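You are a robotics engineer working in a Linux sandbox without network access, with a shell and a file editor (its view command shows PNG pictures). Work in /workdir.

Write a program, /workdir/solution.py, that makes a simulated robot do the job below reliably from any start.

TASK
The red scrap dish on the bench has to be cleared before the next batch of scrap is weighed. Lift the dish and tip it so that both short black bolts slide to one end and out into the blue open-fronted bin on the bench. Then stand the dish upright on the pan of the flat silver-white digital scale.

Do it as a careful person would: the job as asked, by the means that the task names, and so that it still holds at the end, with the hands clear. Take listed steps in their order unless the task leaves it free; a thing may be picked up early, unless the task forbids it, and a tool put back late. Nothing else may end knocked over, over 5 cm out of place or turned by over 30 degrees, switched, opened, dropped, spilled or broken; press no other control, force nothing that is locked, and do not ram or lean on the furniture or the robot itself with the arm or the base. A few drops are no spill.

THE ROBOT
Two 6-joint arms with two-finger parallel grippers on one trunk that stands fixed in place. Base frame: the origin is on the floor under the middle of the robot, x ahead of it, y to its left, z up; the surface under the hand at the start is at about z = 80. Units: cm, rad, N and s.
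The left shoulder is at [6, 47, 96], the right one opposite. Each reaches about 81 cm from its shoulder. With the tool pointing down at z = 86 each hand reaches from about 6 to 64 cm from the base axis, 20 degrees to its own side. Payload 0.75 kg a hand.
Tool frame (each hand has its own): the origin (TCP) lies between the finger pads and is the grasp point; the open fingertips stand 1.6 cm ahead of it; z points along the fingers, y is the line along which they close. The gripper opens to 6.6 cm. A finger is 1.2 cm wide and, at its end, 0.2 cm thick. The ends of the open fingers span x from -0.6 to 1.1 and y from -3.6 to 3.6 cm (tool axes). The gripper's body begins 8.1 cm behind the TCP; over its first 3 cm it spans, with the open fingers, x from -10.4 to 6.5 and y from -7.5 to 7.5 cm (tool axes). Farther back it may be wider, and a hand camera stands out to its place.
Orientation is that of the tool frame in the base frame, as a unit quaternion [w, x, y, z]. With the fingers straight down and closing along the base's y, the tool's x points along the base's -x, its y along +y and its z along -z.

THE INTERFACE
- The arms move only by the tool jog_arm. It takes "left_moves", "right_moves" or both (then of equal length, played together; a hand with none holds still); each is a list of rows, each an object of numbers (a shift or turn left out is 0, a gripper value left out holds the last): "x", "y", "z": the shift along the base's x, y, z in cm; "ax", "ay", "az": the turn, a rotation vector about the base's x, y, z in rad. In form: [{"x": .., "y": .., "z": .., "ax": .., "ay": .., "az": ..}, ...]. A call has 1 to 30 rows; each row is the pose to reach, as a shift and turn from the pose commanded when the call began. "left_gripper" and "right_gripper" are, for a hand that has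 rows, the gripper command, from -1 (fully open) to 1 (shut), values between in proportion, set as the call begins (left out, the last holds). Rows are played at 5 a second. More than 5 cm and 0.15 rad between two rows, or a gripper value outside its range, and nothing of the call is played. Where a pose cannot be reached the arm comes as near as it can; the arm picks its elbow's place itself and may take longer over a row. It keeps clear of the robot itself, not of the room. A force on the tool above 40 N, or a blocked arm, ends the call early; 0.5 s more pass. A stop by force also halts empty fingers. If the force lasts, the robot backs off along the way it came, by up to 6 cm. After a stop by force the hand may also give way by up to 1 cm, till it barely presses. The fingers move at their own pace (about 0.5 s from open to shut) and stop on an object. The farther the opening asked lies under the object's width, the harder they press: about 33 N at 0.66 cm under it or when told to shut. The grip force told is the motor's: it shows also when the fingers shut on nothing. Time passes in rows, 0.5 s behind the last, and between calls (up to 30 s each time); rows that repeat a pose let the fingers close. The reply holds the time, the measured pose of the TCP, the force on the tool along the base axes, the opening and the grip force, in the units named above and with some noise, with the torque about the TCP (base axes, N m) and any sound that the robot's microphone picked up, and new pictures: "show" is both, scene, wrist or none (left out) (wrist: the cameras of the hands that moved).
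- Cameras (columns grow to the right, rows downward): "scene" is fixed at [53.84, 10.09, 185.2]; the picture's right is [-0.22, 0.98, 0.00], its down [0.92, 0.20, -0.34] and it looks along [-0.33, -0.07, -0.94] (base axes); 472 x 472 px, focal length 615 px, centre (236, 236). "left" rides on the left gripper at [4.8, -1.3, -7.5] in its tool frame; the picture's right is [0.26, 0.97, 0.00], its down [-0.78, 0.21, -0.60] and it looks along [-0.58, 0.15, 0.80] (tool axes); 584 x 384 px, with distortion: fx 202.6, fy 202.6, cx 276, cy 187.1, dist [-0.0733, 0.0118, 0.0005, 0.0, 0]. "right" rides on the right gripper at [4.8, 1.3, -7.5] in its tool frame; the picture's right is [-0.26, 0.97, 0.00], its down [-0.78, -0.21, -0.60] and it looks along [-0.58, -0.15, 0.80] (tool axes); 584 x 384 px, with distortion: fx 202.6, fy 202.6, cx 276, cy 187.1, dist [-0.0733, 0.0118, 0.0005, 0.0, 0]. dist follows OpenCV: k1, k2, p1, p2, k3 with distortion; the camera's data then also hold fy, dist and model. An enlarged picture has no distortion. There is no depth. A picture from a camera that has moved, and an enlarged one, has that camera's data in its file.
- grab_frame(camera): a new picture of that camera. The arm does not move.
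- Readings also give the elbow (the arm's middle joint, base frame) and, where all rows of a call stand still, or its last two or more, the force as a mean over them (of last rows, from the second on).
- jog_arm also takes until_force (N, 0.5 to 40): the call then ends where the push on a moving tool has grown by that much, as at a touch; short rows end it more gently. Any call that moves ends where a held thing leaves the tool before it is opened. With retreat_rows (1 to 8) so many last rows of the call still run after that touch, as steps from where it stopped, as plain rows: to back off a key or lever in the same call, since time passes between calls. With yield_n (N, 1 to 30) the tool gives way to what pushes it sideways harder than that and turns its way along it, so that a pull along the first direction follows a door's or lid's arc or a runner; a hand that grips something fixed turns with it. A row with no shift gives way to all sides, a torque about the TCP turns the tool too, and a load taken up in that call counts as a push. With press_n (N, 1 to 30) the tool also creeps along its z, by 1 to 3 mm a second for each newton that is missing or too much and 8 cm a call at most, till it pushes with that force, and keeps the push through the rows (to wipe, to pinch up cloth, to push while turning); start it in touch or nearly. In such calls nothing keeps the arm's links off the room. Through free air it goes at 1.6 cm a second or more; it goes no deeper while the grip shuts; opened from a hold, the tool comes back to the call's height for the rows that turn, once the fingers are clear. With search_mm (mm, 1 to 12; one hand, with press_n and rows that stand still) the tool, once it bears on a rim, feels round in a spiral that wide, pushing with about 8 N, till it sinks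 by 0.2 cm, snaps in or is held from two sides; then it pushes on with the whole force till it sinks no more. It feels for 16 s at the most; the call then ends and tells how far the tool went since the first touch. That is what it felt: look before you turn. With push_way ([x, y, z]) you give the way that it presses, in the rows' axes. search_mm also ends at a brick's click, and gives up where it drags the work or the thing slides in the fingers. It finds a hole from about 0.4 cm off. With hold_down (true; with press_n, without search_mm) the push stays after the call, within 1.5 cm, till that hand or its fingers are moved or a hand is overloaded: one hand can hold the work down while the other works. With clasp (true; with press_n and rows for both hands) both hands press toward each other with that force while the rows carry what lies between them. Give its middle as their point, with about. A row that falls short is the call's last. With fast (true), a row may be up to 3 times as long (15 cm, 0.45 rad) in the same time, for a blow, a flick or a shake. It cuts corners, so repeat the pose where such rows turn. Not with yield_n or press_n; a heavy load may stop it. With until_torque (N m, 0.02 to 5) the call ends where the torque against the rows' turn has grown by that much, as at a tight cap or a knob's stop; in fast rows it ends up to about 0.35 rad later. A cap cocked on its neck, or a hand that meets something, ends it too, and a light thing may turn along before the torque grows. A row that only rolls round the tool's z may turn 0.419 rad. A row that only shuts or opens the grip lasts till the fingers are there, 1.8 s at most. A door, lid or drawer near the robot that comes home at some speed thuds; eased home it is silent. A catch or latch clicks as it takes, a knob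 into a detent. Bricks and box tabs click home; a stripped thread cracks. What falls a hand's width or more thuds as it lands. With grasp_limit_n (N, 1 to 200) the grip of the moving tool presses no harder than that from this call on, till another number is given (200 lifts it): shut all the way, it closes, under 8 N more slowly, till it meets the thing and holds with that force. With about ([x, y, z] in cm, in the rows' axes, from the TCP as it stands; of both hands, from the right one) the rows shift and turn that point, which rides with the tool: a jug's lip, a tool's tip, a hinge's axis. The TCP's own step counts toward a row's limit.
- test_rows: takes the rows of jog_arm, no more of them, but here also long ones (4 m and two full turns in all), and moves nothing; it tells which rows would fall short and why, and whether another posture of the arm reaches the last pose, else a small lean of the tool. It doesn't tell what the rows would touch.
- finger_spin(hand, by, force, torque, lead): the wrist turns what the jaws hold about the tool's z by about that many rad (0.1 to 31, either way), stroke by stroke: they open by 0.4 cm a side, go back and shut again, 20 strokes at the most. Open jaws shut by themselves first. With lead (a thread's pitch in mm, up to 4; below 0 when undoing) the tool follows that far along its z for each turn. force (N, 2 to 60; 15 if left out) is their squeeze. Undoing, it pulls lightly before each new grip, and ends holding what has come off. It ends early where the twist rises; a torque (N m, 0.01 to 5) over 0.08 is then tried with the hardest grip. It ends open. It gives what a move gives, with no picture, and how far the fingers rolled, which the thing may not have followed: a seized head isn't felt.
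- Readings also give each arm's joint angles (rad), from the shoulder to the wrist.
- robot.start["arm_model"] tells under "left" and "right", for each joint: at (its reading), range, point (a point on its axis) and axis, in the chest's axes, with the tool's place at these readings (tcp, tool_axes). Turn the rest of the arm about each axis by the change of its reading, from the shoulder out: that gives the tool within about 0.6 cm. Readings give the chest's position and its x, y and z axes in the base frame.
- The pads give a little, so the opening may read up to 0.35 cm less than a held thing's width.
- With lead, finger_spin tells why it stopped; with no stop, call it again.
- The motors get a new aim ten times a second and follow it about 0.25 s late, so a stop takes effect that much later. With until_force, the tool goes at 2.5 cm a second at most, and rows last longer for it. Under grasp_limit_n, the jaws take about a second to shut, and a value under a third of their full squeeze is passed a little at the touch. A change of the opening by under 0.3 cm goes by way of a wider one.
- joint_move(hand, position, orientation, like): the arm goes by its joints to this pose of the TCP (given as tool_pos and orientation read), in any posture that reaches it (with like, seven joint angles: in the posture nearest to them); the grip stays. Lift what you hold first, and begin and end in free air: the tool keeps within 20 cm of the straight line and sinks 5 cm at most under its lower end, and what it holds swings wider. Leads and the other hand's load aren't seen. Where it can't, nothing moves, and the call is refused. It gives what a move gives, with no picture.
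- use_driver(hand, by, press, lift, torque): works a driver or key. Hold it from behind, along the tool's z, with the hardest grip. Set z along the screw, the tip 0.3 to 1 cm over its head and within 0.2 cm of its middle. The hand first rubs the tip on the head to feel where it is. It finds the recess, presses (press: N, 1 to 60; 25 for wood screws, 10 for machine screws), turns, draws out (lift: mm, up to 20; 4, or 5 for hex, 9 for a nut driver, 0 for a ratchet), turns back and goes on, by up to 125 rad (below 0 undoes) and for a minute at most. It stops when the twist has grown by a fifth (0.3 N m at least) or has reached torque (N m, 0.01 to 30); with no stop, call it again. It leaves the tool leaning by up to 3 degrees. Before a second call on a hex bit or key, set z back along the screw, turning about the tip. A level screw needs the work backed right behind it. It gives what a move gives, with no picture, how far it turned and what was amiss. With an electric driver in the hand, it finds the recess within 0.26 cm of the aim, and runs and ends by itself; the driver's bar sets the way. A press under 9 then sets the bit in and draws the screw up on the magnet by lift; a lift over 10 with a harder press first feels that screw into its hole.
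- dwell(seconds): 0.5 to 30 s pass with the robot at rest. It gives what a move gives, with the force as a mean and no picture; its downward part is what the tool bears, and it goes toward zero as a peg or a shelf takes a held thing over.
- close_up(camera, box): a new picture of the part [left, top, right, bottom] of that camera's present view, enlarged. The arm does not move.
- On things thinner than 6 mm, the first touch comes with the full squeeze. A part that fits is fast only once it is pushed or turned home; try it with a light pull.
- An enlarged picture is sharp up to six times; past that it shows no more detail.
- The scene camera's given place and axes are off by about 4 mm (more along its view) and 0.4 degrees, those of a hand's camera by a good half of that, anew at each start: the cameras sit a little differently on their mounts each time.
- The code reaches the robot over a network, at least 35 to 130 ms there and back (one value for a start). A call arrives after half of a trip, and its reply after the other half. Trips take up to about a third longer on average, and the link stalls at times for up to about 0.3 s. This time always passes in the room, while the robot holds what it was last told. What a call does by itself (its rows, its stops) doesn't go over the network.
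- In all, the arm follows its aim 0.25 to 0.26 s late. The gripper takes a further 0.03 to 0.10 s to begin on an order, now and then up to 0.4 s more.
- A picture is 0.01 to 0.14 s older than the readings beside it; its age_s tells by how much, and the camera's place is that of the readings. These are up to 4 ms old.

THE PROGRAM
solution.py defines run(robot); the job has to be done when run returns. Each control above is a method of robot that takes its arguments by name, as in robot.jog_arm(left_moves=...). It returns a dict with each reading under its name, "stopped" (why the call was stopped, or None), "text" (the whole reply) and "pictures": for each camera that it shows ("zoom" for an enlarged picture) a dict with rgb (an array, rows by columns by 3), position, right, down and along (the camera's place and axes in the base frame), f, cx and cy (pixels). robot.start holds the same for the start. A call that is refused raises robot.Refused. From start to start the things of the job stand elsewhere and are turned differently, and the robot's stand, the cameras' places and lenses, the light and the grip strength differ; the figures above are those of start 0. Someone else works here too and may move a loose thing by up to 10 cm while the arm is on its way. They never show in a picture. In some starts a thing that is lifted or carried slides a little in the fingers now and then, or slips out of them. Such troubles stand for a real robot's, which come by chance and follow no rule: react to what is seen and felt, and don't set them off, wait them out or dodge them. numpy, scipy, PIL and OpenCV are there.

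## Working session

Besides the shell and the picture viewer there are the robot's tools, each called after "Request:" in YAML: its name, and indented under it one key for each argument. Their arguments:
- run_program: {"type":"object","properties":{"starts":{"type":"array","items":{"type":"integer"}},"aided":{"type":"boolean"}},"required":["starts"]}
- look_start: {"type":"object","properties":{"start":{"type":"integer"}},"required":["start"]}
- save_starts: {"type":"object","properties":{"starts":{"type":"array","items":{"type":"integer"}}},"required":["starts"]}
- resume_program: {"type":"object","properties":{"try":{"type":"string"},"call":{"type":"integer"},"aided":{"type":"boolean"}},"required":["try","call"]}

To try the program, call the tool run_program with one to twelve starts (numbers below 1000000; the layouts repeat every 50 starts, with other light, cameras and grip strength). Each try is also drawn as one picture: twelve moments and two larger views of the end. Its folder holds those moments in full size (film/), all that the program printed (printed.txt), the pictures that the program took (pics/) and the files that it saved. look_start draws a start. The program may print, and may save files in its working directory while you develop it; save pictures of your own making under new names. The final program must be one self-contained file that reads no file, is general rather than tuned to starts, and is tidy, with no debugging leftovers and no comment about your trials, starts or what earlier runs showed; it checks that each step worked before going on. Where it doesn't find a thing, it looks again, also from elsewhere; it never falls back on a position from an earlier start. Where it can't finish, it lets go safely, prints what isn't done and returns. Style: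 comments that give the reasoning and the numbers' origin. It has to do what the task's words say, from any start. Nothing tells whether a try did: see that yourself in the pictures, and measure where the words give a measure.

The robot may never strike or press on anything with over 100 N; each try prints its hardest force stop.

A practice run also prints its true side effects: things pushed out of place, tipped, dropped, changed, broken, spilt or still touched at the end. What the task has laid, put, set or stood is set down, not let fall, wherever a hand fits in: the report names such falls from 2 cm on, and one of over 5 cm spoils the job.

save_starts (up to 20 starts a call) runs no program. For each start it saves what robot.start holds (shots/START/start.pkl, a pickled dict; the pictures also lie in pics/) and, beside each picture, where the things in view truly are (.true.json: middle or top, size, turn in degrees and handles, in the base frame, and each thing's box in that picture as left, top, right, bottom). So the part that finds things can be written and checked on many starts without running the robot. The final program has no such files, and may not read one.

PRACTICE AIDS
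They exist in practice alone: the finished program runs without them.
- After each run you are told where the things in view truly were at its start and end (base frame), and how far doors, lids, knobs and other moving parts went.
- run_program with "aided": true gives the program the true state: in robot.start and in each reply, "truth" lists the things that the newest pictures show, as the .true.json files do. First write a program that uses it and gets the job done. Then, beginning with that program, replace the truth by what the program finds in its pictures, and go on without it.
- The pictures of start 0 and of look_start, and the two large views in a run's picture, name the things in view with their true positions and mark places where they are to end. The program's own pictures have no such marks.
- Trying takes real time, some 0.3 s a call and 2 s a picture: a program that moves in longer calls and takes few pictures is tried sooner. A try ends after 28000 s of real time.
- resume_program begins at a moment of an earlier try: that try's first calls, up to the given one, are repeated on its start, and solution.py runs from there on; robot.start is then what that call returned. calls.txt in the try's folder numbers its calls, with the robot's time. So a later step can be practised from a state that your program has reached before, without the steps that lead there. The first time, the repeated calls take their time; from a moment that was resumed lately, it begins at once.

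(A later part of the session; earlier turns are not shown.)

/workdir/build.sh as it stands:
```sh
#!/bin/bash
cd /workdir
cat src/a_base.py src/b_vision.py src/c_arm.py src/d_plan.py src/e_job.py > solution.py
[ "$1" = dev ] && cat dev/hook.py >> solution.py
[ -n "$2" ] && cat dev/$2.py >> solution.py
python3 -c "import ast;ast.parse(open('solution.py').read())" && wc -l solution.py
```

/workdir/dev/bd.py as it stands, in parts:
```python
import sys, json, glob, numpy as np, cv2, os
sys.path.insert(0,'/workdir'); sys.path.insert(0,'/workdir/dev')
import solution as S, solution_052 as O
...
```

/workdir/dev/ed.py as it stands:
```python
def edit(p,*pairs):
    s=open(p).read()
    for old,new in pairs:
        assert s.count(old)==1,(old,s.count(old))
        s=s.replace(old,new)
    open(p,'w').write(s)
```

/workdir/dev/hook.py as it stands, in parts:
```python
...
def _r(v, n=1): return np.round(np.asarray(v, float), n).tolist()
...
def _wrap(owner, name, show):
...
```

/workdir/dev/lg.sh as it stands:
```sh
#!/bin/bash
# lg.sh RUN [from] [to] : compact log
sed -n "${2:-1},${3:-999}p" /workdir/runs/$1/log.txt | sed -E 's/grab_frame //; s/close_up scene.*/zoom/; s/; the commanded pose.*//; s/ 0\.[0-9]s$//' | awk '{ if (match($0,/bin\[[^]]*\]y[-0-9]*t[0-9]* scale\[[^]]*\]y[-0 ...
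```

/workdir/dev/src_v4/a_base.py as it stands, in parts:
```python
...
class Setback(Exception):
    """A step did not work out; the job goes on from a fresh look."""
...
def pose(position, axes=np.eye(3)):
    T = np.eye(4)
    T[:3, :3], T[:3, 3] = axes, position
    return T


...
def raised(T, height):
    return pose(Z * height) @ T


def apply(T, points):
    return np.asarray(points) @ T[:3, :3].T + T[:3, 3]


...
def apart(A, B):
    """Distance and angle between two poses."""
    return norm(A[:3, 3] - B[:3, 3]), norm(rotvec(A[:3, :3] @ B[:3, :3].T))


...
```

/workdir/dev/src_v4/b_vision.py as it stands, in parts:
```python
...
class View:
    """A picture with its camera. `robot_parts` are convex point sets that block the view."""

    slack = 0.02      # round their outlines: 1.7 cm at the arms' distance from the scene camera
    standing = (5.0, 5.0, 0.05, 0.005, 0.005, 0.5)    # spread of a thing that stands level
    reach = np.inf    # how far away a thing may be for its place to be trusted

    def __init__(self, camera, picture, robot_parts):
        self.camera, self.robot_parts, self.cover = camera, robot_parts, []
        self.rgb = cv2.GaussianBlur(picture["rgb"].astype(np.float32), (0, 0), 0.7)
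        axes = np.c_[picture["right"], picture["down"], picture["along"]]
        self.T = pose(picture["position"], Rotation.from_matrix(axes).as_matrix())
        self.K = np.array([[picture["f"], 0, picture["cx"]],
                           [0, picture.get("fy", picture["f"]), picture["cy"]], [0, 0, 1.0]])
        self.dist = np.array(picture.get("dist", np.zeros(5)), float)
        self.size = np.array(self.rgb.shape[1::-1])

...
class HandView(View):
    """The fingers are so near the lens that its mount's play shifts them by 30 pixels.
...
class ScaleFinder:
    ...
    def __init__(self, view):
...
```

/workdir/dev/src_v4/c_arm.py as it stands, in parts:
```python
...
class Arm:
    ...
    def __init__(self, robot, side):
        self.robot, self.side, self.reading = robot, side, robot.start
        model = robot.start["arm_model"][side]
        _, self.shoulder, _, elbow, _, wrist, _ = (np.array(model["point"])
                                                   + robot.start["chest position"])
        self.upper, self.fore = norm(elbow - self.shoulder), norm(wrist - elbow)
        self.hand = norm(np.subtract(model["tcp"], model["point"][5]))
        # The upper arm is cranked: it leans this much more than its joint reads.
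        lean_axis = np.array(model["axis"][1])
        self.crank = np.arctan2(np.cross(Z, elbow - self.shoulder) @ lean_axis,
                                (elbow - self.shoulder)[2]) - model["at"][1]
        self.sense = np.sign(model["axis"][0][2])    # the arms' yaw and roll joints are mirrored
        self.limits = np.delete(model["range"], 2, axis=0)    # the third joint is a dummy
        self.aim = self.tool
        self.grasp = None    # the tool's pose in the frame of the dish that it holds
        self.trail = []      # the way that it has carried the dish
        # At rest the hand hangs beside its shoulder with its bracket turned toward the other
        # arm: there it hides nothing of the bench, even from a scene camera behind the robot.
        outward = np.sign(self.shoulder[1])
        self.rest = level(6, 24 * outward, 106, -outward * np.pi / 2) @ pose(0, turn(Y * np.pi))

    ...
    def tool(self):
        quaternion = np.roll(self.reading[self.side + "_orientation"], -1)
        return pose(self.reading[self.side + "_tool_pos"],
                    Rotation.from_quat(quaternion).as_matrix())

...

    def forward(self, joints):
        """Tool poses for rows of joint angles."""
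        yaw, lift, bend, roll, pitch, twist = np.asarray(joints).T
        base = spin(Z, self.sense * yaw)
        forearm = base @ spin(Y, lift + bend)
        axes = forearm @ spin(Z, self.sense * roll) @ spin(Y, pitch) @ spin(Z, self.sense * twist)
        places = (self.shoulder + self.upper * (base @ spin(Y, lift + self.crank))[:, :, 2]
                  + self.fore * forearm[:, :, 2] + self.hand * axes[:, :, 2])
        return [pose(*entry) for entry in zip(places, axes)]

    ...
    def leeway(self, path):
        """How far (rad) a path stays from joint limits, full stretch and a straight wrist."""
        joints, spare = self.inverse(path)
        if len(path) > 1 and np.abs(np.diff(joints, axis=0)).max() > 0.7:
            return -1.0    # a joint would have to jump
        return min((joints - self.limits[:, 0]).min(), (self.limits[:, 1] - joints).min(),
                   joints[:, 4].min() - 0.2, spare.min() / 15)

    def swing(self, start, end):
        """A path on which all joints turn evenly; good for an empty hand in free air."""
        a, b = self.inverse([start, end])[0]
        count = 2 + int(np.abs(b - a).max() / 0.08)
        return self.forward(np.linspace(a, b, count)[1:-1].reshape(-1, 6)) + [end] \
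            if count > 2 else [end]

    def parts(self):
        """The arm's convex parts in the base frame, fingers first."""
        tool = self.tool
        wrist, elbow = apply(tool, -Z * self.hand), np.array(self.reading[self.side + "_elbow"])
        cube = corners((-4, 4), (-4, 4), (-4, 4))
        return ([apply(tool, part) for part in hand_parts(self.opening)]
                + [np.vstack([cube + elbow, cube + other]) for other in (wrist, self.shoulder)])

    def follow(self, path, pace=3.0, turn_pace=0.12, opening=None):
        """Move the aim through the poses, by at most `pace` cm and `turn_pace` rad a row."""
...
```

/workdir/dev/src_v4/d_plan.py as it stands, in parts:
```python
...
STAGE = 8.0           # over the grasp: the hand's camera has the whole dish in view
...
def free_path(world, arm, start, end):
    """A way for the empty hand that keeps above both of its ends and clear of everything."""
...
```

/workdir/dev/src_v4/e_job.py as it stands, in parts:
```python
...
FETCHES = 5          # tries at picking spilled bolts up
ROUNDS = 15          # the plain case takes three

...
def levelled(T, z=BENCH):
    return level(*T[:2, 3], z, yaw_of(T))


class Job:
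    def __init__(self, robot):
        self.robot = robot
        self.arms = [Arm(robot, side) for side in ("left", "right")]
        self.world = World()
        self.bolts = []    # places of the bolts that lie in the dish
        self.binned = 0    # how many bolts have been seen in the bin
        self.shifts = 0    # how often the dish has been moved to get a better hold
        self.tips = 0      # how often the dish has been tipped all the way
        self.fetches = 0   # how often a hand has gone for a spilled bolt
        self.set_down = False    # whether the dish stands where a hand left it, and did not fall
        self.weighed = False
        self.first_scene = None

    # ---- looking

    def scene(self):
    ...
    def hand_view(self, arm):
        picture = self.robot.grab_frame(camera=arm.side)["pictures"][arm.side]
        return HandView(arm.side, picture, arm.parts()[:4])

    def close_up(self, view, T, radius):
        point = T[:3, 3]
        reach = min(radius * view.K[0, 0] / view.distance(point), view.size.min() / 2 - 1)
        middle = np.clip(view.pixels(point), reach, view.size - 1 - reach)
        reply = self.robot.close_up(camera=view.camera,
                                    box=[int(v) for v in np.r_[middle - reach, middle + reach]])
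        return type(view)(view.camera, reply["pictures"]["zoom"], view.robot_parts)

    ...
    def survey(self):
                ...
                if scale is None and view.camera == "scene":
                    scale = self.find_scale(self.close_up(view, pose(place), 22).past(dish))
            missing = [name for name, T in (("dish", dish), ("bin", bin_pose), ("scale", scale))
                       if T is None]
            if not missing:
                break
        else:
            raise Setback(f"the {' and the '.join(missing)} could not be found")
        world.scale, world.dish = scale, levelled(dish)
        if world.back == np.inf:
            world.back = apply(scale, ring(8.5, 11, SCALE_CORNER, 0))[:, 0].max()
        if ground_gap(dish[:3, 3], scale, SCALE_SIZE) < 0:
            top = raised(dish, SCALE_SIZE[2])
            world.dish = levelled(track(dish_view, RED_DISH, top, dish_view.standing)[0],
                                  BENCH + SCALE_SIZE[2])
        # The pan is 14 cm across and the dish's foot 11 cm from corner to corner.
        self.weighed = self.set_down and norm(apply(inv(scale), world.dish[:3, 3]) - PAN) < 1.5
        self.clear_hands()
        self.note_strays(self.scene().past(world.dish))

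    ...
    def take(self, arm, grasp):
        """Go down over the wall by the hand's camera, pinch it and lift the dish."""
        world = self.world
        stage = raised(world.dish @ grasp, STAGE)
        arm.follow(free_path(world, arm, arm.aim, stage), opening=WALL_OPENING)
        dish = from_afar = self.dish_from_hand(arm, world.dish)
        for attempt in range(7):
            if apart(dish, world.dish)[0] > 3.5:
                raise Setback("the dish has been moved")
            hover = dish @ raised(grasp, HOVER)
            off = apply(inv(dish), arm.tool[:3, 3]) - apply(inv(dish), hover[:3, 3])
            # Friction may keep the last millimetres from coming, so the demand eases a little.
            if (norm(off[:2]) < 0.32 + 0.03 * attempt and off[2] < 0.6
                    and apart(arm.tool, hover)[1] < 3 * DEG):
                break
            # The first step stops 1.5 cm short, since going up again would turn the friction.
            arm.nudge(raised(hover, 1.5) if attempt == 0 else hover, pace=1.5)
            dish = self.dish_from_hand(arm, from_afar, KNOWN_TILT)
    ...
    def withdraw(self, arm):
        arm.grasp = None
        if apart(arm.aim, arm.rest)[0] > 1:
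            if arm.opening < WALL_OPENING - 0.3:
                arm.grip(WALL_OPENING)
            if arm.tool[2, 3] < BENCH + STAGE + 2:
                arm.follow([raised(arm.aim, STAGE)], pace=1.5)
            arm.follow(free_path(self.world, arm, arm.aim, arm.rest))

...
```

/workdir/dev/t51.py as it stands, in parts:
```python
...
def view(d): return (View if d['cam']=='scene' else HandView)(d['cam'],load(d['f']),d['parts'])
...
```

```bash
cd /workdir && cat dev/ed.py && grep -l "did not get where" runs/*/printed.txt | tr '\n' ' '; grep -n "View(" src/*.py; cat > /tmp/e1.py <<'E'
import sys; sys.path.insert(0,'/workdir/dev')
from ed import edit
edit('/workdir/src/b_vision.py',
('''    """A picture with its camera. `robot_parts` are convex point sets that block the view."""
''','''    """A picture with its camera. `robot_parts` are convex point sets that block the view;
    `offset` corrects the camera's given place."""
'''),
('''    def __init__(self, camera, picture, robot_parts):
        self.camera, self.robot_parts, self.cover = camera, robot_parts, []
''','''    def __init__(self, camera, picture, robot_parts, offset=np.zeros(3)):
        self.camera, self.robot_parts, self.offset, self.cover = camera, robot_parts, offset, []
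'''),
('''self.T = pose(picture["position"], Rotation''','''self.T = pose(picture["position"] + offset, Rotation'''))
edit('/workdir/src/c_arm.py',
('''        self.aim = self.tool
        self.grasp = None    # the''','''        self.offset = np.zeros(3)    # brings its readings into line with the scene camera
        self.aim = self.tool
        self.grasp = None    # the'''),
('''        return pose(self.reading[self.side + "_tool_pos"],
''','''        return pose(self.reading[self.side + "_tool_pos"] + self.offset,
'''),
('''    def forward(self, joints):
''','''    def realign(self, shift):
        """Take the whole arm to stand so much farther on than it was thought to."""
        self.offset, self.shoulder = self.offset + shift, self.shoulder + shift
        self.aim, self.rest = pose(shift) @ self.aim, pose(shift) @ self.rest

    def forward(self, joints):
'''),
('''    def swing(self, start, end):
''','''    def within_reach(self, T):
        """The pose, drawn toward the shoulder by as little as keeps the joints off their stops."""
        inward = (self.shoulder - T[:3, 3]) * (1, 1, 0)
        nearer = [pose(step * inward / norm(inward)) @ T for step in np.arange(0, 6, 0.2)]
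        return next((near for near in nearer if self.leeway([near]) > 0.01), T)

    def swing(self, start, end):
'''),
('''        wrist, elbow = apply(tool, -Z * self.hand), np.array(self.reading[self.side + "_elbow"])
''','''        wrist, elbow = apply(tool, -Z * self.hand), self.reading[self.side + "_elbow"] + self.offset
'''))
edit('/workdir/src/e_job.py',
('''ROUNDS = 15  ''','''ROUNDS = 20  '''),
('''        self.first_scene = None

''','''        self.first_scene = None
        self.mismatch = None     # an arm, and the way from its look at the dish to the scene's

'''),
('''HandView(arm.side, picture, arm.parts()[:4])''','''HandView(arm.side, picture, arm.parts()[:4], arm.offset)'''),
('''reply["pictures"]["zoom"], view.robot_parts)''','''reply["pictures"]["zoom"], view.robot_parts, view.offset)'''),
('''        world.scale, world.dish = scale, levelled(dish)
''','''        before, world.dish, world.scale = world.dish, levelled(dish), scale
'''),
('''        # The pan is 14 cm across and''','''        if self.mismatch and dish_view.camera == "scene":
            # If the dish has stood still, it was the cameras and the readings that were off;
            # their errors of about 1 cm each do not add up to 5.
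            arm, gap = self.mismatch
            if apart(world.dish, before)[0] < 0.5 and norm(arm.offset + gap) < 5:
                arm.realign(gap)
        self.mismatch = None
        # The pan is 14 cm across and'''),
('''            if apart(dish, world.dish)[0] > 3.5:
                raise Setback("the dish has been moved")
''','''            gap = (world.dish - dish)[:3, 3]
            self.mismatch = arm, gap * (1, 1, 0)
            if norm(gap[:2]) > 2.5 or abs(gap[2]) > 3:    # more than the plans leave room for
                raise Setback("the dish is not where the scene camera showed it")
'''),
('''                arm.follow([raised(arm.aim, STAGE)], pace=1.5)
            arm.follow(free_path(self.world, arm, arm.aim, arm.rest))''','''                # The first half of the way takes the fingertips over the dish's rim.
                arm.follow([arm.within_reach(raised(arm.aim, height))
                            for height in (STAGE / 2, STAGE)], pace=1.5)
            arm.follow(free_path(self.world, arm, arm.aim, arm.rest))'''))
E
python3 /tmp/e1.py
cat > dev/skew.py <<'E'

# ======== dev: scene camera made worse by 2.6 cm in a direction that depends on the start
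_Vi = View.__init__
_SK = []
def _vi(self, camera, picture, *a):
    if camera == 'scene':
        if not _SK:
            ang = (abs(picture['position'][0]) * 1000) % (2 * np.pi)
            _SK.append(2.6 * np.array([np.cos(ang), np.sin(ang), 0])); print('skew', _r(_SK[0]))
        picture = dict(picture, position=np.array(picture['position']) + _SK[0])
    _Vi(self, camera, picture, *a)
View.__init__ = _vi
E
cat >> dev/hook.py <<'E'
if hasattr(Arm, 'realign'): _wrap(Arm, 'realign', lambda r, a: f"{a[0].side} {_r(a[1])} total {_r(a[0].offset)}")
E
./build.sh dev && awk 'length>100' src/*.py
```

```text
def edit(p,*pairs):
    s=open(p).read()
    for old,new in pairs:
        assert s.count(old)==1,(old,s.count(old))
        s=s.replace(old,new)
    open(p,'w').write(s)
runs/026_start74/printed.txt runs/037_start34/printed.txt runs/062_start550/printed.txt runs/063_start550/printed.txt src/b_vision.py:82:class HandView(View):
src/e_job.py:41:        view = View("scene", picture, [part for arm in self.arms for part in arm.parts()])
src/e_job.py:47:        return HandView(arm.side, picture, arm.parts()[:4])
1658 solution.py
```

Request:
run_program:
  starts: [550,153]
  aided: true

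```text
start 550: the program ran to its end; ended at 144 s after 113 calls; force stops 0; side effects: none; picture: runs/064_start550/film.png
truly, at the start (base frame, cm): scrap dish middle [35.0, 5.0, 81.5], turned -90.0 degrees; reject bin middle [33.1, 24.4, 83.7], turned -103.0 degrees; short reject bolt middle [35.0, 6.5, 81.6], turned -90.0 degrees; short reject bolt middle [35.0, 3.5, 81.6], turned -90.0 degrees; digital scale pan top [37.8, -17.0, 81.8], turned -90.0 degrees; digital scale middle [36.0, -17.0, 80.9], turned -90.0 degrees; digital scale tare button middle [27.4, -22.5, 81.9], slid to -0.0 (shut 0.0, open 0.2); flange bolt middle [54.5, 20.5, 82.6], turned -90.0 degrees; flange bolt middle [54.5, 16.0, 82.6], turned -67.0 degrees; direction switch middle [61.4, 44.0, 107.5], slid to 0.0 (shut 0.0, open 1.2); flange bolt middle [54.5, 11.5, 82.6], turned -44.0 degrees; left nest clamp middle [60.5, -6.9, 88.2], turned to 0.0 degrees (shut 0.0, open 100.0); flange bolt middle [58.0, 20.5, 82.6], turned -21.0 degrees; battery pack middle [62.0, 47.0, 111.9], turned -90.0 degrees; alignment pin middle [54.5, 0.0, 82.7], turned -70.0 degrees; flange bolt middle [58.0, 16.0, 82.6], turned 2.0 degrees
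truly, at the end (base frame, cm): scrap dish middle [37.5, -16.8, 83.3], turned -82.0 degrees; reject bin middle [33.1, 24.5, 83.7], turned -103.0 degrees; short reject bolt middle [36.7, 23.0, 81.4], turned -62.0 degrees; short reject bolt middle [36.7, 26.7, 81.2], turned -69.0 degrees; digital scale pan top [37.8, -17.0, 81.8], turned -90.0 degrees; digital scale tare button middle [27.4, -22.5, 81.9], slid to -0.0 (shut 0.0, open 0.2); digital scale middle [36.0, -17.0, 80.9], turned -90.0 degrees
truly, parts that move: digital scale tare button slides from 0 (shut) to 2 (open) mm: -0 at the start, -0 to -0 on the way, -0 at the end; direction switch slides from 0 (shut) to 12 (open) mm: 0 at the start, 0 to 0 on the way, 0 at the end; left nest clamp turns from 0 (shut) to 100 (open) degrees: 0 at the start, 0 to 0 on the way, 0 at the end; test bolt turns from 0 (shut) to 790 (open) degrees: 0 at the start, 0 to 0 on the way, 0 at the end; right bench drawer slides from 0 (shut) to 330 (open) mm: 0 at the start, 0 to 0 on the way, 0 at the end
Setback: the dish is not where the scene camera showed it.
Setback: the dish is not where the scene camera showed it.
Done: both bolts are in the bin and the dish stands on the scale.

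start 153: the program ran to its end; ended at 143 s after 112 calls; force stops 0; side effects: none; picture: runs/064_start153/film.png
truly, at the start (base frame, cm): scrap dish middle [35.0, 0.0, 81.5], turned -90.0 degrees; reject bin middle [38.8, 20.0, 83.7], turned 61.0 degrees; short reject bolt middle [35.0, 1.5, 81.6], turned -90.0 degrees; short reject bolt middle [35.0, -1.5, 81.6], turned -90.0 degrees; digital scale pan top [37.8, -22.0, 81.8], turned -90.0 degrees; digital scale middle [36.0, -22.0, 80.9], turned -90.0 degrees; digital scale tare button middle [27.4, -27.5, 81.9], slid to -0.0 (shut 0.0, open 0.2); flange bolt middle [54.5, 11.0, 82.6], turned -67.0 degrees; flange bolt middle [54.5, 15.5, 82.6], turned -90.0 degrees; flange bolt middle [54.5, 6.5, 82.6], turned -44.0 degrees; left nest clamp middle [60.5, -11.9, 88.2], turned to 0.0 degrees (shut 0.0, open 100.0); flange bolt middle [58.0, 11.0, 82.6], turned 2.0 degrees; alignment pin middle [54.5, -5.0, 82.7], turned -70.0 degrees; flange bolt middle [58.0, 15.5, 82.6], turned -21.0 degrees; flange bolt middle [58.0, 6.5, 82.6], turned 25.0 degrees; alignment pin middle [54.5, -1.5, 82.7], turned -90.0 degrees
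truly, at the end (base frame, cm): scrap dish middle [37.7, -21.4, 83.3], turned -90.0 degrees; reject bin middle [38.8, 20.1, 83.7], turned 61.0 degrees; short reject bolt middle [36.4, 24.8, 81.2], turned 106.0 degrees; short reject bolt middle [37.7, 21.7, 81.4], turned 75.0 degrees; digital scale pan top [37.8, -22.0, 81.8], turned -90.0 degrees; digital scale tare button middle [27.4, -27.5, 81.9], slid to -0.0 (shut 0.0, open 0.2); digital scale middle [36.0, -22.0, 80.9], turned -90.0 degrees
truly, parts that move: digital scale tare button slides from 0 (shut) to 2 (open) mm: -0 at the start, -0 to -0 on the way, -0 at the end; left nest clamp turns from 0 (shut) to 100 (open) degrees: 0 at the start, 0 to 0 on the way, 0 at the end; test bolt turns from 0 (shut) to 790 (open) degrees: 0 at the start, 0 to 0 on the way, 0 at the end; right bench drawer slides from 0 (shut) to 330 (open) mm: 0 at the start, 0 to 0 on the way, 0 at the end
Setback: the dish is not where the scene camera showed it.
Done: both bolts are in the bin and the dish stands on the scale.
```

```bash
cd /workdir && for r in 064_start550 064_start153; do echo == $r; grep -E "realign|!!!|true_offset|LIP|^> (take|round)" runs/$r/log.txt | cut -c1-170; grep -o "bin\[[^]]*\]y[-0-9]*" runs/$r/log.txt | uniq -c; done; ./build.sh dev skew
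```

```text
== 064_start550
> round
> take left
!!! the dish is not where the scene camera showed it
> round
  = realign left [0.1, 3.2, 0.0] total [0.1, 3.2, 0.0] 0.0s
> take left
  = true_offset [-0.2, -0.6, 1.9] seen in bin [1.5, 1.0, 15.3] 0.1s
LIP tilt 70 71 true [1.6, 1.5, 11.8] read [-1.0, 0.8, 11.4] aim [-1.0, 0.8, 10.9] axis [-0.14, -0.99, 0.01] bolts [[4.3, 3.8, 12.4], [5.1, 3.6, 14.7]]
  = true_offset [-0.2, -0.9, 1.1] seen in bin [1.9, 1.3, 12.6] 0.1s
LIP tilt 90 91 true [0.5, 1.7, 10.0] read [-2.1, 0.6, 9.5] aim [-2.0, 0.9, 9.1] axis [-0.14, -0.99, 0.01] bolts [[2.9, 4.0, 11.4], [2.9, 4.0, 13.8]]
  = true_offset [0.1, -0.8, 1.2] seen in bin [0.7, 1.4, 10.7] 0.1s
LIP tilt 125 127 true [0.8, 1.8, 10.0] read [-1.5, 0.3, 9.4] aim [-1.6, 0.8, 9.1] axis [-0.14, -0.99, 0.02] bolts [[0.7, 3.8, 1.4], [-3.0, 3.0, 1.2]]
  = true_offset [0.1, -0.5, 1.9] seen in bin [18.8, 2.2, 7.1] 0.1s
> round
> take right
!!! the dish is not where the scene camera showed it
> round
  = realign right [1.1, 2.4, 0.0] total [1.1, 2.4, 0.0] 0.0s
> take right
  = true_offset [-1.4, -0.0, 1.3] seen in bin [39.8, 12.4, 8.6] 0.1s
> round
     21 bin[33.1, 24.4, 83.7]y-103
     30 bin[33.1, 24.5, 83.7]y-103
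== 064_start153
> round
> take left
  = true_offset [0.0, 0.0, 0.0] seen in bin [-0.7, 1.3, 13.0] 0.1s
LIP tilt 69 66 true [-1.9, 0.5, 9.1] read [-1.3, 0.3, 10.1] aim [-1.5, -0.0, 10.9] axis [0.47, -0.88, -0.04] bolts [[-4.0, 0.4, 9.5], [-2.9, -2.4, 9.9]]
  = true_offset [0.6, -1.3, -1.6] seen in bin [-1.6, 0.2, 8.8] 0.1s
LIP tilt 90 88 true [-1.8, 1.5, 8.3] read [-0.8, 1.1, 9.6] aim [-0.8, 0.9, 9.1] axis [0.47, -0.88, -0.01] bolts [[-3.7, 1.6, 9.5], [-2.6, -1.0, 9.9]]
  = true_offset [-0.3, -1.4, -0.8] seen in bin [-1.5, 1.7, 8.9] 0.1s
LIP tilt 125 123 true [-2.0, 1.4, 8.6] read [-0.4, 0.8, 9.5] aim [-0.3, 0.2, 9.1] axis [0.47, -0.88, -0.01] bolts [[3.0, 4.5, 1.2], [0.9, 1.7, 1.4]]
  = true_offset [0.2, -2.3, -0.8] seen in bin [-21.0, -5.1, 4.8] 0.1s
> round
> take right
!!! the dish is not where the scene camera showed it
> round
  = realign right [0.2, -2.5, -0.0] total [0.2, -2.5, 0.0] 0.0s
> take right
  = true_offset [0.1, 0.3, -0.7] seen in bin [-37.7, -19.2, 6.6] 0.1s
> round
     19 bin[38.8, 20.0, 83.7]y61
     30 bin[38.8, 20.1, 83.7]y61
1670 solution.py
```

Request:
run_program:
  starts: [201,207,213,224,238,246]
  aided: true

```text
start 201: the program ran to its end; ended at 539 s after 277 calls; force stops 0; side effects: rejects dish was dropped, not set down; picture: runs/065_start201/film.png
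truly, at the start (base frame, cm): scrap dish middle [35.0, 0.0, 81.5], turned -90.0 degrees; reject bin middle [31.8, 31.8, 83.7], turned 87.0 degrees; short reject bolt middle [35.0, 1.5, 81.6], turned -90.0 degrees; short reject bolt middle [35.0, -1.5, 81.6], turned -90.0 degrees; digital scale pan top [37.8, -22.0, 81.8], turned -90.0 degrees; digital scale middle [36.0, -22.0, 80.9], turned -90.0 degrees; direction switch middle [61.4, 39.0, 107.5], slid to 0.0 (shut 0.0, open 1.2); digital scale tare button middle [27.4, -27.5, 81.9], slid to -0.0 (shut 0.0, open 0.2); flange bolt middle [54.5, 15.5, 82.6], turned -90.0 degrees; flange bolt middle [54.5, 11.0, 82.6], turned -67.0 degrees; flange bolt middle [54.5, 6.5, 82.6], turned -44.0 degrees; battery pack middle [62.0, 42.0, 111.9], turned -90.0 degrees; flange bolt middle [58.0, 15.5, 82.6], turned -21.0 degrees; flange bolt middle [58.0, 11.0, 82.6], turned 2.0 degrees; alignment pin middle [54.5, -5.0, 82.7], turned -70.0 degrees; alignment pin middle [54.5, -1.5, 82.7], turned -90.0 degrees
truly, at the end (base frame, cm): scrap dish middle [48.7, 37.3, 1.5], turned -106.0 degrees; reject bin middle [31.8, 32.0, 83.7], turned 87.0 degrees; short reject bolt middle [33.8, 34.6, 81.2], turned 106.0 degrees; short reject bolt middle [31.4, 3.2, 80.7], turned 58.0 degrees; digital scale pan top [37.8, -22.0, 81.8], turned -90.0 degrees; digital scale tare button middle [27.4, -27.5, 81.9], slid to -0.0 (shut 0.0, open 0.2); digital scale middle [36.0, -22.0, 80.9], turned -90.0 degrees
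truly, parts that move: direction switch slides from 0 (shut) to 12 (open) mm: 0 at the start, 0 to 0 on the way, 0 at the end; digital scale tare button slides from 0 (shut) to 2 (open) mm: -0 at the start, -0 to -0 on the way, -0 at the end; left nest clamp turns from 0 (shut) to 100 (open) degrees: 0 at the start, 0 to 0 on the way, 0 at the end; test bolt turns from 0 (shut) to 790 (open) degrees: 0 at the start, 0 to 0 on the way, 0 at the end; right bench drawer slides from 0 (shut) to 330 (open) mm: 0 at the start, 0 to 0 on the way, 0 at the end
skew [-2.6, -0.4, 0.0]
Setback: the dish is not where the scene camera showed it.
Setback: the left arm stopped: stopped in row 21 (left hand): the held thing left the tool; the commanded pose is now the measured one.
Setback: the dish could not be found.
Setback: the dish could not be found.
Setback: the dish could not be found.
Setback: the dish could not be found.
Setback: the dish could not be found.
Setback: the dish could not be found.
Setback: the dish could not be found.
Setback: the dish could not be found.
Setback: the dish could not be found.
Setback: the dish could not be found.
Setback: the dish could not be found.
Setback: the dish could not be found.
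Setback: the dish could not be found.
Setback: the dish could not be found.
Setback: the dish could not be found.
Setback: the dish could not be found.
Setback: the dish could not be found.
Setback: the dish could not be found.
Not done: only 0 of the 2 bolts were seen in the bin; the dish does not stand on the scale.

start 207: the program ran to its end; ended at 153 s after 115 calls; force stops 0; side effects: none; picture: runs/065_start207/film.png
truly, at the start (base frame, cm): scrap dish middle [35.0, 5.0, 81.5], turned -90.0 degrees; reject bin middle [37.5, 33.5, 83.7], turned -151.0 degrees; short reject bolt middle [35.0, 6.5, 81.6], turned -90.0 degrees; short reject bolt middle [35.0, 3.5, 81.6], turned -90.0 degrees; digital scale pan top [37.8, -17.0, 81.8], turned -90.0 degrees; digital scale middle [36.0, -17.0, 80.9], turned -90.0 degrees; digital scale tare button middle [27.4, -22.5, 81.9], slid to -0.0 (shut 0.0, open 0.2); flange bolt middle [54.5, 20.5, 82.6], turned -90.0 degrees; flange bolt middle [54.5, 16.0, 82.6], turned -67.0 degrees; left nest clamp middle [60.5, -6.9, 88.2], turned to 0.0 degrees (shut 0.0, open 100.0); flange bolt middle [54.5, 11.5, 82.6], turned -44.0 degrees; direction switch middle [61.4, 44.0, 107.5], slid to 0.0 (shut 0.0, open 1.2); alignment pin middle [54.5, 0.0, 82.7], turned -70.0 degrees; alignment pin middle [54.5, 3.5, 82.7], turned -90.0 degrees; flange bolt middle [58.0, 20.5, 82.6], turned -21.0 degrees; flange bolt middle [58.0, 16.0, 82.6], turned 2.0 degrees
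truly, at the end (base frame, cm): scrap dish middle [38.1, -16.9, 83.3], turned -89.0 degrees; reject bin middle [37.5, 33.5, 83.7], turned -151.0 degrees; short reject bolt middle [32.9, 33.9, 81.2], turned -173.0 degrees; short reject bolt middle [32.2, 36.2, 81.2], turned -27.0 degrees; digital scale pan top [37.8, -17.0, 81.8], turned -90.0 degrees; digital scale tare button middle [27.4, -22.5, 81.9], slid to -0.0 (shut 0.0, open 0.2); digital scale middle [36.0, -17.0, 80.9], turned -90.0 degrees
truly, parts that move: digital scale tare button slides from 0 (shut) to 2 (open) mm: -0 at the start, -0 to -0 on the way, -0 at the end; left nest clamp turns from 0 (shut) to 100 (open) degrees: 0 at the start, 0 to 0 on the way, 0 at the end; direction switch slides from 0 (shut) to 12 (open) mm: 0 at the start, 0 to 0 on the way, 0 at the end; test bolt turns from 0 (shut) to 790 (open) degrees: 0 at the start, 0 to 0 on the way, 0 at the end; scanner trigger slides from 0 (shut) to 4 (open) mm: -0 at the start, -0 to -0 on the way, -0 at the end; right bench drawer slides from 0 (shut) to 330 (open) mm: 0 at the start, 0 to 0 on the way, 0 at the end
skew [-0.0, -2.6, 0.0]
Setback: the dish is not where the scene camera showed it.
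Setback: the dish is not where the scene camera showed it.
Done: both bolts are in the bin and the dish stands on the scale.

start 213: the program ran to its end; ended at 165 s after 116 calls; force stops 0; side effects: none; picture: runs/065_start213/film.png
truly, at the start (base frame, cm): scrap dish middle [35.0, 0.0, 81.5], turned -90.0 degrees; reject bin middle [29.3, 31.4, 83.7], turned -13.0 degrees; short reject bolt middle [35.0, 1.5, 81.6], turned -90.0 degrees; short reject bolt middle [35.0, -1.5, 81.6], turned -90.0 degrees; digital scale pan top [37.8, -22.0, 81.8], turned -90.0 degrees; digital scale middle [36.0, -22.0, 80.9], turned -90.0 degrees; digital scale tare button middle [27.4, -27.5, 81.9], slid to -0.0 (shut 0.0, open 0.2); alignment pin middle [54.5, -5.0, 82.7], turned -70.0 degrees; alignment pin middle [54.5, -1.5, 82.7], turned -90.0 degrees; left nest clamp middle [60.5, -11.9, 88.2], turned to 0.0 degrees (shut 0.0, open 100.0); flange bolt middle [54.5, 11.0, 82.6], turned -67.0 degrees; flange bolt middle [54.5, 15.5, 82.6], turned -90.0 degrees; flange bolt middle [54.5, 6.5, 82.6], turned -44.0 degrees; flange bolt middle [58.0, 11.0, 82.6], turned 2.0 degrees; flange bolt middle [58.0, 15.5, 82.6], turned -21.0 degrees; flange bolt middle [58.0, 6.5, 82.6], turned 25.0 degrees
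truly, at the end (base frame, cm): scrap dish middle [37.8, -22.1, 83.3], turned -94.0 degrees; reject bin middle [29.3, 31.4, 83.7], turned -13.0 degrees; short reject bolt middle [27.8, 35.6, 81.4], turned -56.0 degrees; short reject bolt middle [29.3, 27.4, 81.2], turned 78.0 degrees; digital scale pan top [37.8, -22.0, 81.8], turned -90.0 degrees; digital scale tare button middle [27.4, -27.5, 81.9], slid to -0.0 (shut 0.0, open 0.2); digital scale middle [36.0, -22.0, 80.9], turned -90.0 degrees
truly, parts that move: digital scale tare button slides from 0 (shut) to 2 (open) mm: -0 at the start, -0 to -0 on the way, -0 at the end; left nest clamp turns from 0 (shut) to 100 (open) degrees: 0 at the start, 0 to 0 on the way, 0 at the end; test bolt turns from 0 (shut) to 790 (open) degrees: 0 at the start, 0 to 0 on the way, 0 at the end; left bench drawer slides from 0 (shut) to 330 (open) mm: 0 at the start, 0 to 0 on the way, 0 at the end; right bench drawer slides from 0 (shut) to 330 (open) mm: 0 at the start, 0 to 0 on the way, 0 at the end
skew [-0.5, -2.6, 0.0]
Setback: the dish is not where the scene camera showed it.
Setback: the dish is not where the scene camera showed it.
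Done: both bolts are in the bin and the dish stands on the scale.

start 224: the program ran to its end; ended at 296 s after 198 calls; force stops 0; side effects: none; picture: runs/065_start224/film.png
truly, at the start (base frame, cm): scrap dish middle [35.0, -5.0, 81.5], turned -90.0 degrees; reject bin middle [36.1, 12.7, 83.7], turned -178.0 degrees; short reject bolt middle [35.0, -3.5, 81.6], turned -90.0 degrees; short reject bolt middle [35.0, -6.5, 81.6], turned -90.0 degrees; digital scale pan top [37.8, -27.0, 81.8], turned -90.0 degrees; digital scale tare button middle [27.4, -32.5, 81.9], slid to -0.0 (shut 0.0, open 0.2); digital scale middle [36.0, -27.0, 80.9], turned -90.0 degrees; flange bolt middle [54.5, 6.0, 82.6], turned -67.0 degrees; flange bolt middle [54.5, 10.5, 82.6], turned -90.0 degrees; flange bolt middle [54.5, 1.5, 82.6], turned -44.0 degrees; left nest clamp middle [60.5, -16.9, 88.2], turned to 0.0 degrees (shut 0.0, open 100.0); flange bolt middle [58.0, 6.0, 82.6], turned 2.0 degrees; flange bolt middle [58.0, 10.5, 82.6], turned -21.0 degrees; flange bolt middle [58.0, 1.5, 82.6], turned 25.0 degrees; alignment pin middle [54.5, -6.5, 82.7], turned -90.0 degrees; bolt tray middle [58.0, 6.0, 81.8], turned -90.0 degrees
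truly, at the end (base frame, cm): scrap dish middle [37.7, -27.0, 83.3], turned -53.0 degrees; reject bin middle [36.1, 12.7, 83.7], turned -178.0 degrees; short reject bolt middle [40.2, 13.1, 81.2], turned -50.0 degrees; short reject bolt middle [36.3, 11.0, 81.2], turned 51.0 degrees; digital scale pan top [37.8, -27.0, 81.8], turned -90.0 degrees; digital scale tare button middle [27.4, -32.5, 81.9], slid to -0.0 (shut 0.0, open 0.2); digital scale middle [36.0, -27.0, 80.9], turned -90.0 degrees
truly, parts that move: digital scale tare button slides from 0 (shut) to 2 (open) mm: -0 at the start, -0 to -0 on the way, -0 at the end; left nest clamp turns from 0 (shut) to 100 (open) degrees: 0 at the start, 0 to 0 on the way, 0 at the end; test bolt turns from 0 (shut) to 790 (open) degrees: 0 at the start, 0 to 0 on the way, 0 at the end; right bench drawer slides from 0 (shut) to 330 (open) mm: 0 at the start, 0 to 0 on the way, 0 at the end
skew [-2.1, 1.6, 0.0]
Setback: the dish is not where the scene camera showed it.
Setback: the dish is not where the scene camera showed it.
Setback: the dish has slid too far to be tipped.
Done: both bolts are in the bin and the dish stands on the scale.

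start 238: the program ran to its end; ended at 311 s after 268 calls; force stops 0; side effects: none; picture: runs/065_start238/film.png
truly, at the start (base frame, cm): scrap dish middle [35.0, 5.0, 81.5], turned -90.0 degrees; reject bin middle [29.5, 23.8, 83.7], turned 170.0 degrees; short reject bolt middle [35.0, 6.5, 81.6], turned -90.0 degrees; short reject bolt middle [35.0, 3.5, 81.6], turned -90.0 degrees; digital scale pan top [37.8, -17.0, 81.8], turned -90.0 degrees; digital scale middle [36.0, -17.0, 80.9], turned -90.0 degrees; digital scale tare button middle [27.4, -22.5, 81.9], slid to -0.0 (shut 0.0, open 0.2); flange bolt middle [54.5, 20.5, 82.6], turned -90.0 degrees; flange bolt middle [54.5, 16.0, 82.6], turned -67.0 degrees; flange bolt middle [54.5, 11.5, 82.6], turned -44.0 degrees; direction switch middle [61.4, 44.0, 107.5], slid to 0.0 (shut 0.0, open 1.2); left nest clamp middle [60.5, -6.9, 88.2], turned to 0.0 degrees (shut 0.0, open 100.0); flange bolt middle [58.0, 20.5, 82.6], turned -21.0 degrees; flange bolt middle [58.0, 16.0, 82.6], turned 2.0 degrees; alignment pin middle [54.5, 0.0, 82.7], turned -70.0 degrees; flange bolt middle [58.0, 11.5, 82.6], turned 25.0 degrees
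truly, at the end (base frame, cm): scrap dish middle [38.2, -16.7, 83.3], turned 93.0 degrees; reject bin middle [29.5, 23.8, 83.7], turned 170.0 degrees; short reject bolt middle [30.1, 23.2, 81.4], turned 110.0 degrees; short reject bolt middle [-1.3, -18.4, 5.2], turned -95.0 degrees; digital scale pan top [37.8, -17.0, 81.8], turned -90.0 degrees; digital scale tare button middle [27.4, -22.5, 81.9], slid to -0.0 (shut 0.0, open 0.2); digital scale middle [36.0, -17.0, 80.9], turned -90.0 degrees
truly, parts that move: digital scale tare button slides from 0 (shut) to 2 (open) mm: -0 at the start, -0 to -0 on the way, -0 at the end; direction switch slides from 0 (shut) to 12 (open) mm: 0 at the start, 0 to 0 on the way, 0 at the end; left nest clamp turns from 0 (shut) to 100 (open) degrees: 0 at the start, 0 to 0 on the way, 0 at the end; test bolt turns from 0 (shut) to 790 (open) degrees: 0 at the start, 0 to 0 on the way, 0 at the end; right bench drawer slides from 0 (shut) to 330 (open) mm: 0 at the start, 0 to 0 on the way, 0 at the end
skew [-0.5, 2.5, 0.0]
Setback: the dish is not where the scene camera showed it.
Setback: the dish is not where the scene camera showed it.
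Not done: only 1 of the 2 bolts were seen in the bin.

start 246: the program ran to its end; ended at 197 s after 132 calls; force stops 0; side effects: none; picture: runs/065_start246/film.png
truly, at the start (base frame, cm): scrap dish middle [35.0, 0.0, 81.5], turned -90.0 degrees; reject bin middle [39.2, 29.4, 83.7], turned 162.0 degrees; short reject bolt middle [35.0, 1.5, 81.6], turned -90.0 degrees; short reject bolt middle [35.0, -1.5, 81.6], turned -90.0 degrees; digital scale pan top [37.8, -22.0, 81.8], turned -90.0 degrees; digital scale middle [36.0, -22.0, 80.9], turned -90.0 degrees; digital scale tare button middle [27.4, -27.5, 81.9], slid to -0.0 (shut 0.0, open 0.2); flange bolt middle [54.5, 11.0, 82.6], turned -67.0 degrees; flange bolt middle [54.5, 6.5, 82.6], turned -44.0 degrees; flange bolt middle [54.5, 15.5, 82.6], turned -90.0 degrees; left nest clamp middle [60.5, -11.9, 88.2], turned to 0.0 degrees (shut 0.0, open 100.0); alignment pin middle [54.5, -5.0, 82.7], turned -70.0 degrees; alignment pin middle [54.5, -1.5, 82.7], turned -90.0 degrees; flange bolt middle [58.0, 11.0, 82.6], turned 2.0 degrees; flange bolt middle [58.0, 6.5, 82.6], turned 25.0 degrees; flange bolt middle [58.0, 15.5, 82.6], turned -21.0 degrees
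truly, at the end (base frame, cm): scrap dish middle [37.7, -21.8, 83.3], turned -89.0 degrees; reject bin middle [39.2, 29.4, 83.7], turned 162.0 degrees; short reject bolt middle [43.1, 27.8, 81.2], turned -31.0 degrees; short reject bolt middle [34.5, 29.1, 81.2], turned -35.0 degrees; digital scale pan top [37.8, -22.0, 81.8], turned -90.0 degrees; digital scale tare button middle [27.4, -27.5, 81.9], slid to -0.0 (shut 0.0, open 0.2); digital scale middle [36.0, -22.0, 80.9], turned -90.0 degrees
truly, parts that move: digital scale tare button slides from 0 (shut) to 2 (open) mm: -0 at the start, -0 to -0 on the way, -0 at the end; left nest clamp turns from 0 (shut) to 100 (open) degrees: 0 at the start, 0 to 0 on the way, 0 at the end; test bolt turns from 0 (shut) to 790 (open) degrees: 0 at the start, 0 to 0 on the way, 0 at the end; pallet switch turns from 0 (shut) to 90 (open) degrees: 0 at the start, 0 to 0 on the way, 0 at the end; direction switch slides from 0 (shut) to 12 (open) mm: 0 at the start, 0 to 0 on the way, 0 at the end; right bench drawer slides from 0 (shut) to 330 (open) mm: 0 at the start, 0 to 0 on the way, 0 at the end
skew [-2.3, -1.2, 0.0]
Setback: the dish is not where the scene camera showed it.
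Setback: the dish is not in the fingers.
Setback: the dish is not where the scene camera showed it.
Done: both bolts are in the bin and the dish stands on the scale.
```

```bash
cd /workdir && ./build.sh >/dev/null; W=200 dev/lg.sh 065_start201 1 120 | grep -v -E "bolts_on_bench|note_strays|_moved False|find_scale|track bin"
```

```text
> round
 1 l 14 t 3.4 [5.97,23.96,106.18] F [1.8,-11.4,6.5] q [0.02,1.6,-0.0] w 6.58 0.1  
 2 r 14 t 6.8 [6.05,-23.98,106.65] F [0.9,10.5,5.7] q [0.02,1.61,-0.01] w 6.62 0.1  
 3 scene dish[35.0,0.0,81.5]y-90t0 bin[31.8,31.8,83.7]y87t0 scale[36.0,-22.0,80.9]y-90t0 b[[35.0,1.5,81.6],[35.0,-1.5,81.6]]
 = find_standing dish [32.4,-1.1,80.0]y90t0 1.00
 4 zoom
 = bolts_in_dish [[32.2,0.3,81.6],[32.2,-2.8,81.6]]
 = find_standing bin [29.3,30.6,80.0]y87t0 1.00
 = search [33.0,-23.4,80.0]y-89t0 0.94 3.8s
 5 scene dish[35.0,0.0,81.5]y-90t0 
> take left
 6 l 27 t 20.7 [28.11,0.89,90.74] F [-7.8,11.5,1.8] q [0.38,0.7,2.34] w 2.35 0.0  
 7 left dish[35.0,0.0,81.5]y-90t0 
 = track dish [35.2,-0.5,80.9]y88t4 1.00
!!! the dish is not where the scene camera showed it
> round
 8 l 27 t 27.0 [5.94,23.74,106.29] F [0.6,-12.1,3.8] q [0.02,1.59,-0.0] w 2.35 0.1  
 9 scene dish[35.0,0.0,81.5]y-90t0 
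 = find_standing dish [32.4,-1.1,80.0]y90t0 1.00
 10 zoom
 = bolts_in_dish [[32.2,0.3,81.6],[32.2,-2.8,81.6]]
 = find_standing bin [29.3,30.6,80.0]y87t0 1.00
 = realign left [-2.8,-0.6,-0.0] total [-2.8,-0.6,0.0]
 11 scene dish[35.0,0.0,81.5]y-90t0 
> take left
 12 l 27 t 36.7 [30.96,1.58,90.65] F [-8.9,11.2,1.6] q [0.41,0.74,2.26] w 2.35 0.1  
 13 left dish[35.0,0.0,81.5]y-90t0 
 = track dish [32.3,-1.0,80.9]y88t2 1.00
 14 l 2 t 37.9 [31.41,1.03,88.61] F [1.0,-2.6,6.2] q [0.53,0.63,2.11] w 2.35 0.1  
 15 left dish[35.0,0.0,81.5]y-90t0 
 = track dish [32.3,-0.9,80.8]y88t3 1.00
 16 l 2 t 39.2 [31.05,1.6,86.51] F [0.2,-2.5,5.2] q [0.59,0.57,2.03] w 2.35 0.0  
 17 left dish[35.0,0.0,81.5]y-90t0 
 = track dish [32.3,-0.8,80.8]y87t3 1.00
 18 scene dish[35.0,0.0,81.5]y-90t0 
 19 l 5 t 41.6 [31.06,1.61,83.35] F [1.6,-2.8,5.4] q [0.67,0.5,1.94] w 2.35 0.0  
 20 left dish[35.0,0.0,81.5]y-90t0 
 = track dish [32.2,-0.7,80.8]y88t2 1.00
 21 l 5 t 43.6 [31.06,1.66,83.26] F [-0.2,2.9,4.4] q [0.66,0.5,1.95] w 0.18 31.9  
 22 l 5 t 45.2 [30.63,2.21,84.86] F [-0.5,-0.8,-10.6] q [0.57,0.58,2.05] w 0.18 31.8  
 23 left dish[34.4,0.6,82.9]y-90t2  b[[34.4,2.1,83.1],[34.4,-0.9,83.0]]
 = track dish [31.5,-0.1,82.3]y88t1 1.00
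 = measure_hold [1.5,3.8,2.5] lean -30 roll -1 twist 0
 = take [1.5,3.8,2.6] lean -30 roll -0 twist 0 1.2s
 24 scene dish[34.4,0.6,83.0]y-90t2  b[[34.4,2.1,83.1],[34.4,-0.9,83.1]]
 25 l 28 t 51.9 [34.11,24.05,93.25] F [12.9,-14.3,-2.2] q [-0.3,1.64,-0.67] w 0.18 32.1  
> tip left
 26 left dish[30.2,25.7,91.2]y94t2  b[[32.5,25.1,90.8],[31.4,3.2,80.7]]
 = track dish [27.3,24.7,90.2]y-89t4 0.99
 = measure_hold [1.6,3.8,3.2] lean -34 roll -1 twist 0
 27 scene dish[30.2,25.7,91.2]y94t2  b[[32.6,25.0,90.7],[31.4,3.2,80.7]]
 28 zoom
 = track dish [27.3,24.7,90.2]y-89t4 0.00
 = true_offset [0.0,0.0,0.0] seen in bin [-0.8,1.8,12.9]
 29 l 17 t 56.4 [34.19,28.37,96.86] F [13.0,-4.5,-2.0] q [0.69,1.12,-1.66] w 0.18 32.0  
LIP tilt 69 69 true [-1.8,1.7,10.6] read [-2.1,4.3,10.8] aim [-2.3,3.9,10.9] axis [0.04,-1.0,-0.04] bolts [[-3.9,-0.7,11.1],[-28.6,-1.1,0.7]]
 30 left dish[30.1,26.9,94.7]y105t69  b[[32.3,27.9,91.1],[31.4,3.2,80.7]]
 = track dish [27.4,25.2,94.5]y-85t70 0.99
 = measure_hold [1.5,3.9,3.3] lean -34 roll -1 twist 0
 31 scene dish[30.1,26.9,94.7]y105t70 
 32 zoom
 = track dish [27.3,24.6,93.2]y-83t70 0.99
 = true_offset [-0.3,-0.6,-1.2] seen in bin [-1.5,2.1,9.6]
 33 l 10 t 59.6 [34.91,31.24,96.12] F [0.6,-1.3,4.4] q [1.05,1.25,-2.15] w 0.18 31.5  
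LIP tilt 90 86 true [-1.3,0.9,9.3] read [-1.6,3.5,9.6] aim [-1.9,3.3,9.1] axis [0.04,-1.0,-0.0] bolts [[-2.8,-1.4,10.7],[-28.6,-1.1,0.7]]
 34 scene dish[30.8,29.0,94.3]y136t86  b[[33.1,28.9,90.7],[31.4,3.2,80.7]]
 35 zoom
 = track dish [28.0,26.5,93.9]y-46t86 0.91
 = true_offset [-0.5,-0.5,-0.5] seen in bin [-0.8,1.5,9.2]
 36 l 16 t 63.9 [34.67,34.4,94.72] F [-5.5,-1.8,4.1] q [1.32,1.7,-2.7] w 0.18 32.0  ['heard: thud']
LIP tilt 125 122 true [-2.0,1.1,9.7] read [-2.1,3.8,9.6] aim [-2.1,3.3,9.1] axis [0.03,-1.0,-0.01] bolts [[2.8,-1.8,1.2],[-28.6,-1.1,0.7]]
 38 l 24 t 70.3 [34.21,24.8,98.15] F [12.5,-11.0,2.1] q [-0.09,1.48,-0.83] w 0.0 24.9 stopped in row 21 (left hand): the held thing left the tool
!!! the left arm stopped: stopped in row 21 (left hand): the held thing left the tool
> round
 39 l 5 t 72.2 [34.16,24.8,98.1] F [11.5,-10.7,2.2] q [-0.09,1.48,-0.84] w 2.39 0.1  ['heard: thud']
 40 l 11 t 75.0 [5.98,23.5,106.8] F [0.8,-12.1,3.8] q [-0.03,1.59,0.03] w 2.39 0.1  
 41 scene dish[48.7,37.3,1.5]y-106t0 bin[31.8,32.0,83.7]y87t0 scale[36.0,-22.0,80.9]y-90t0 b[[33.8,34.6,81.2],[31.4,3.2,80.7]]
 = find_standing dish None 0.00
 = find_standing bin [29.2,30.8,80.0]y87t0 1.00
 42 l 14 t 79.4 [35.0,5.98,101.52] F [-10.9,15.6,-4.4] q [-0.1,1.53,-2.14] w 6.58 0.1  
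 43 left dish[48.7,37.3,1.5]y-106t0 
 = find_standing dish None 0.00
 44 l 14 t 82.9 [6.01,23.68,106.98] F [0.5,-11.7,4.4] q [-0.03,1.59,0.02] w 6.58 0.1  
 45 r 11 t 85.7 [36.04,-21.94,101.7] F [-11.6,-9.3,-5.4] q [-0.08,1.64,-0.65] w 6.62 0.0  
 46 right dish[48.7,37.3,1.5]y-106t0 
 = find_standing dish None 0.00
 47 r 11 t 88.6 [6.04,-23.83,106.78] F [0.1,11.2,6.4] q [0.02,1.62,-0.01] w 6.62 0.1  
 48 l 12 t 91.6 [37.85,22.43,101.81] F [-11.1,9.7,-2.8] q [-0.13,1.55,-1.01] w 6.58 0.1  
 49 left dish[48.7,37.3,1.5]y-106t0 
 = find_standing dish None 0.00
 50 l 12 t 94.7 [6.26,23.73,107.02] F [0.5,-11.3,4.4] q [-0.03,1.6,0.02] w 6.58 0.0  
 51 r 12 t 97.7 [32.27,-4.06,101.28] F [-9.4,-18.1,-7.0] q [-0.17,1.67,-1.71] w 6.62 0.0  
 52 right dish[48.7,37.3,1.5]y-106t0 
 = find_standing dish None 0.00
!!! the dish could not be found
> round
 53 r 12 t 100.9 [6.01,-24.02,106.77] F [1.4,10.0,7.5] q [0.02,1.62,-0.01] w 6.62 0.0  
 54 scene dish[48.7,37.3,1.5]y-106t0 
 = find_standing dish None 0.00
```

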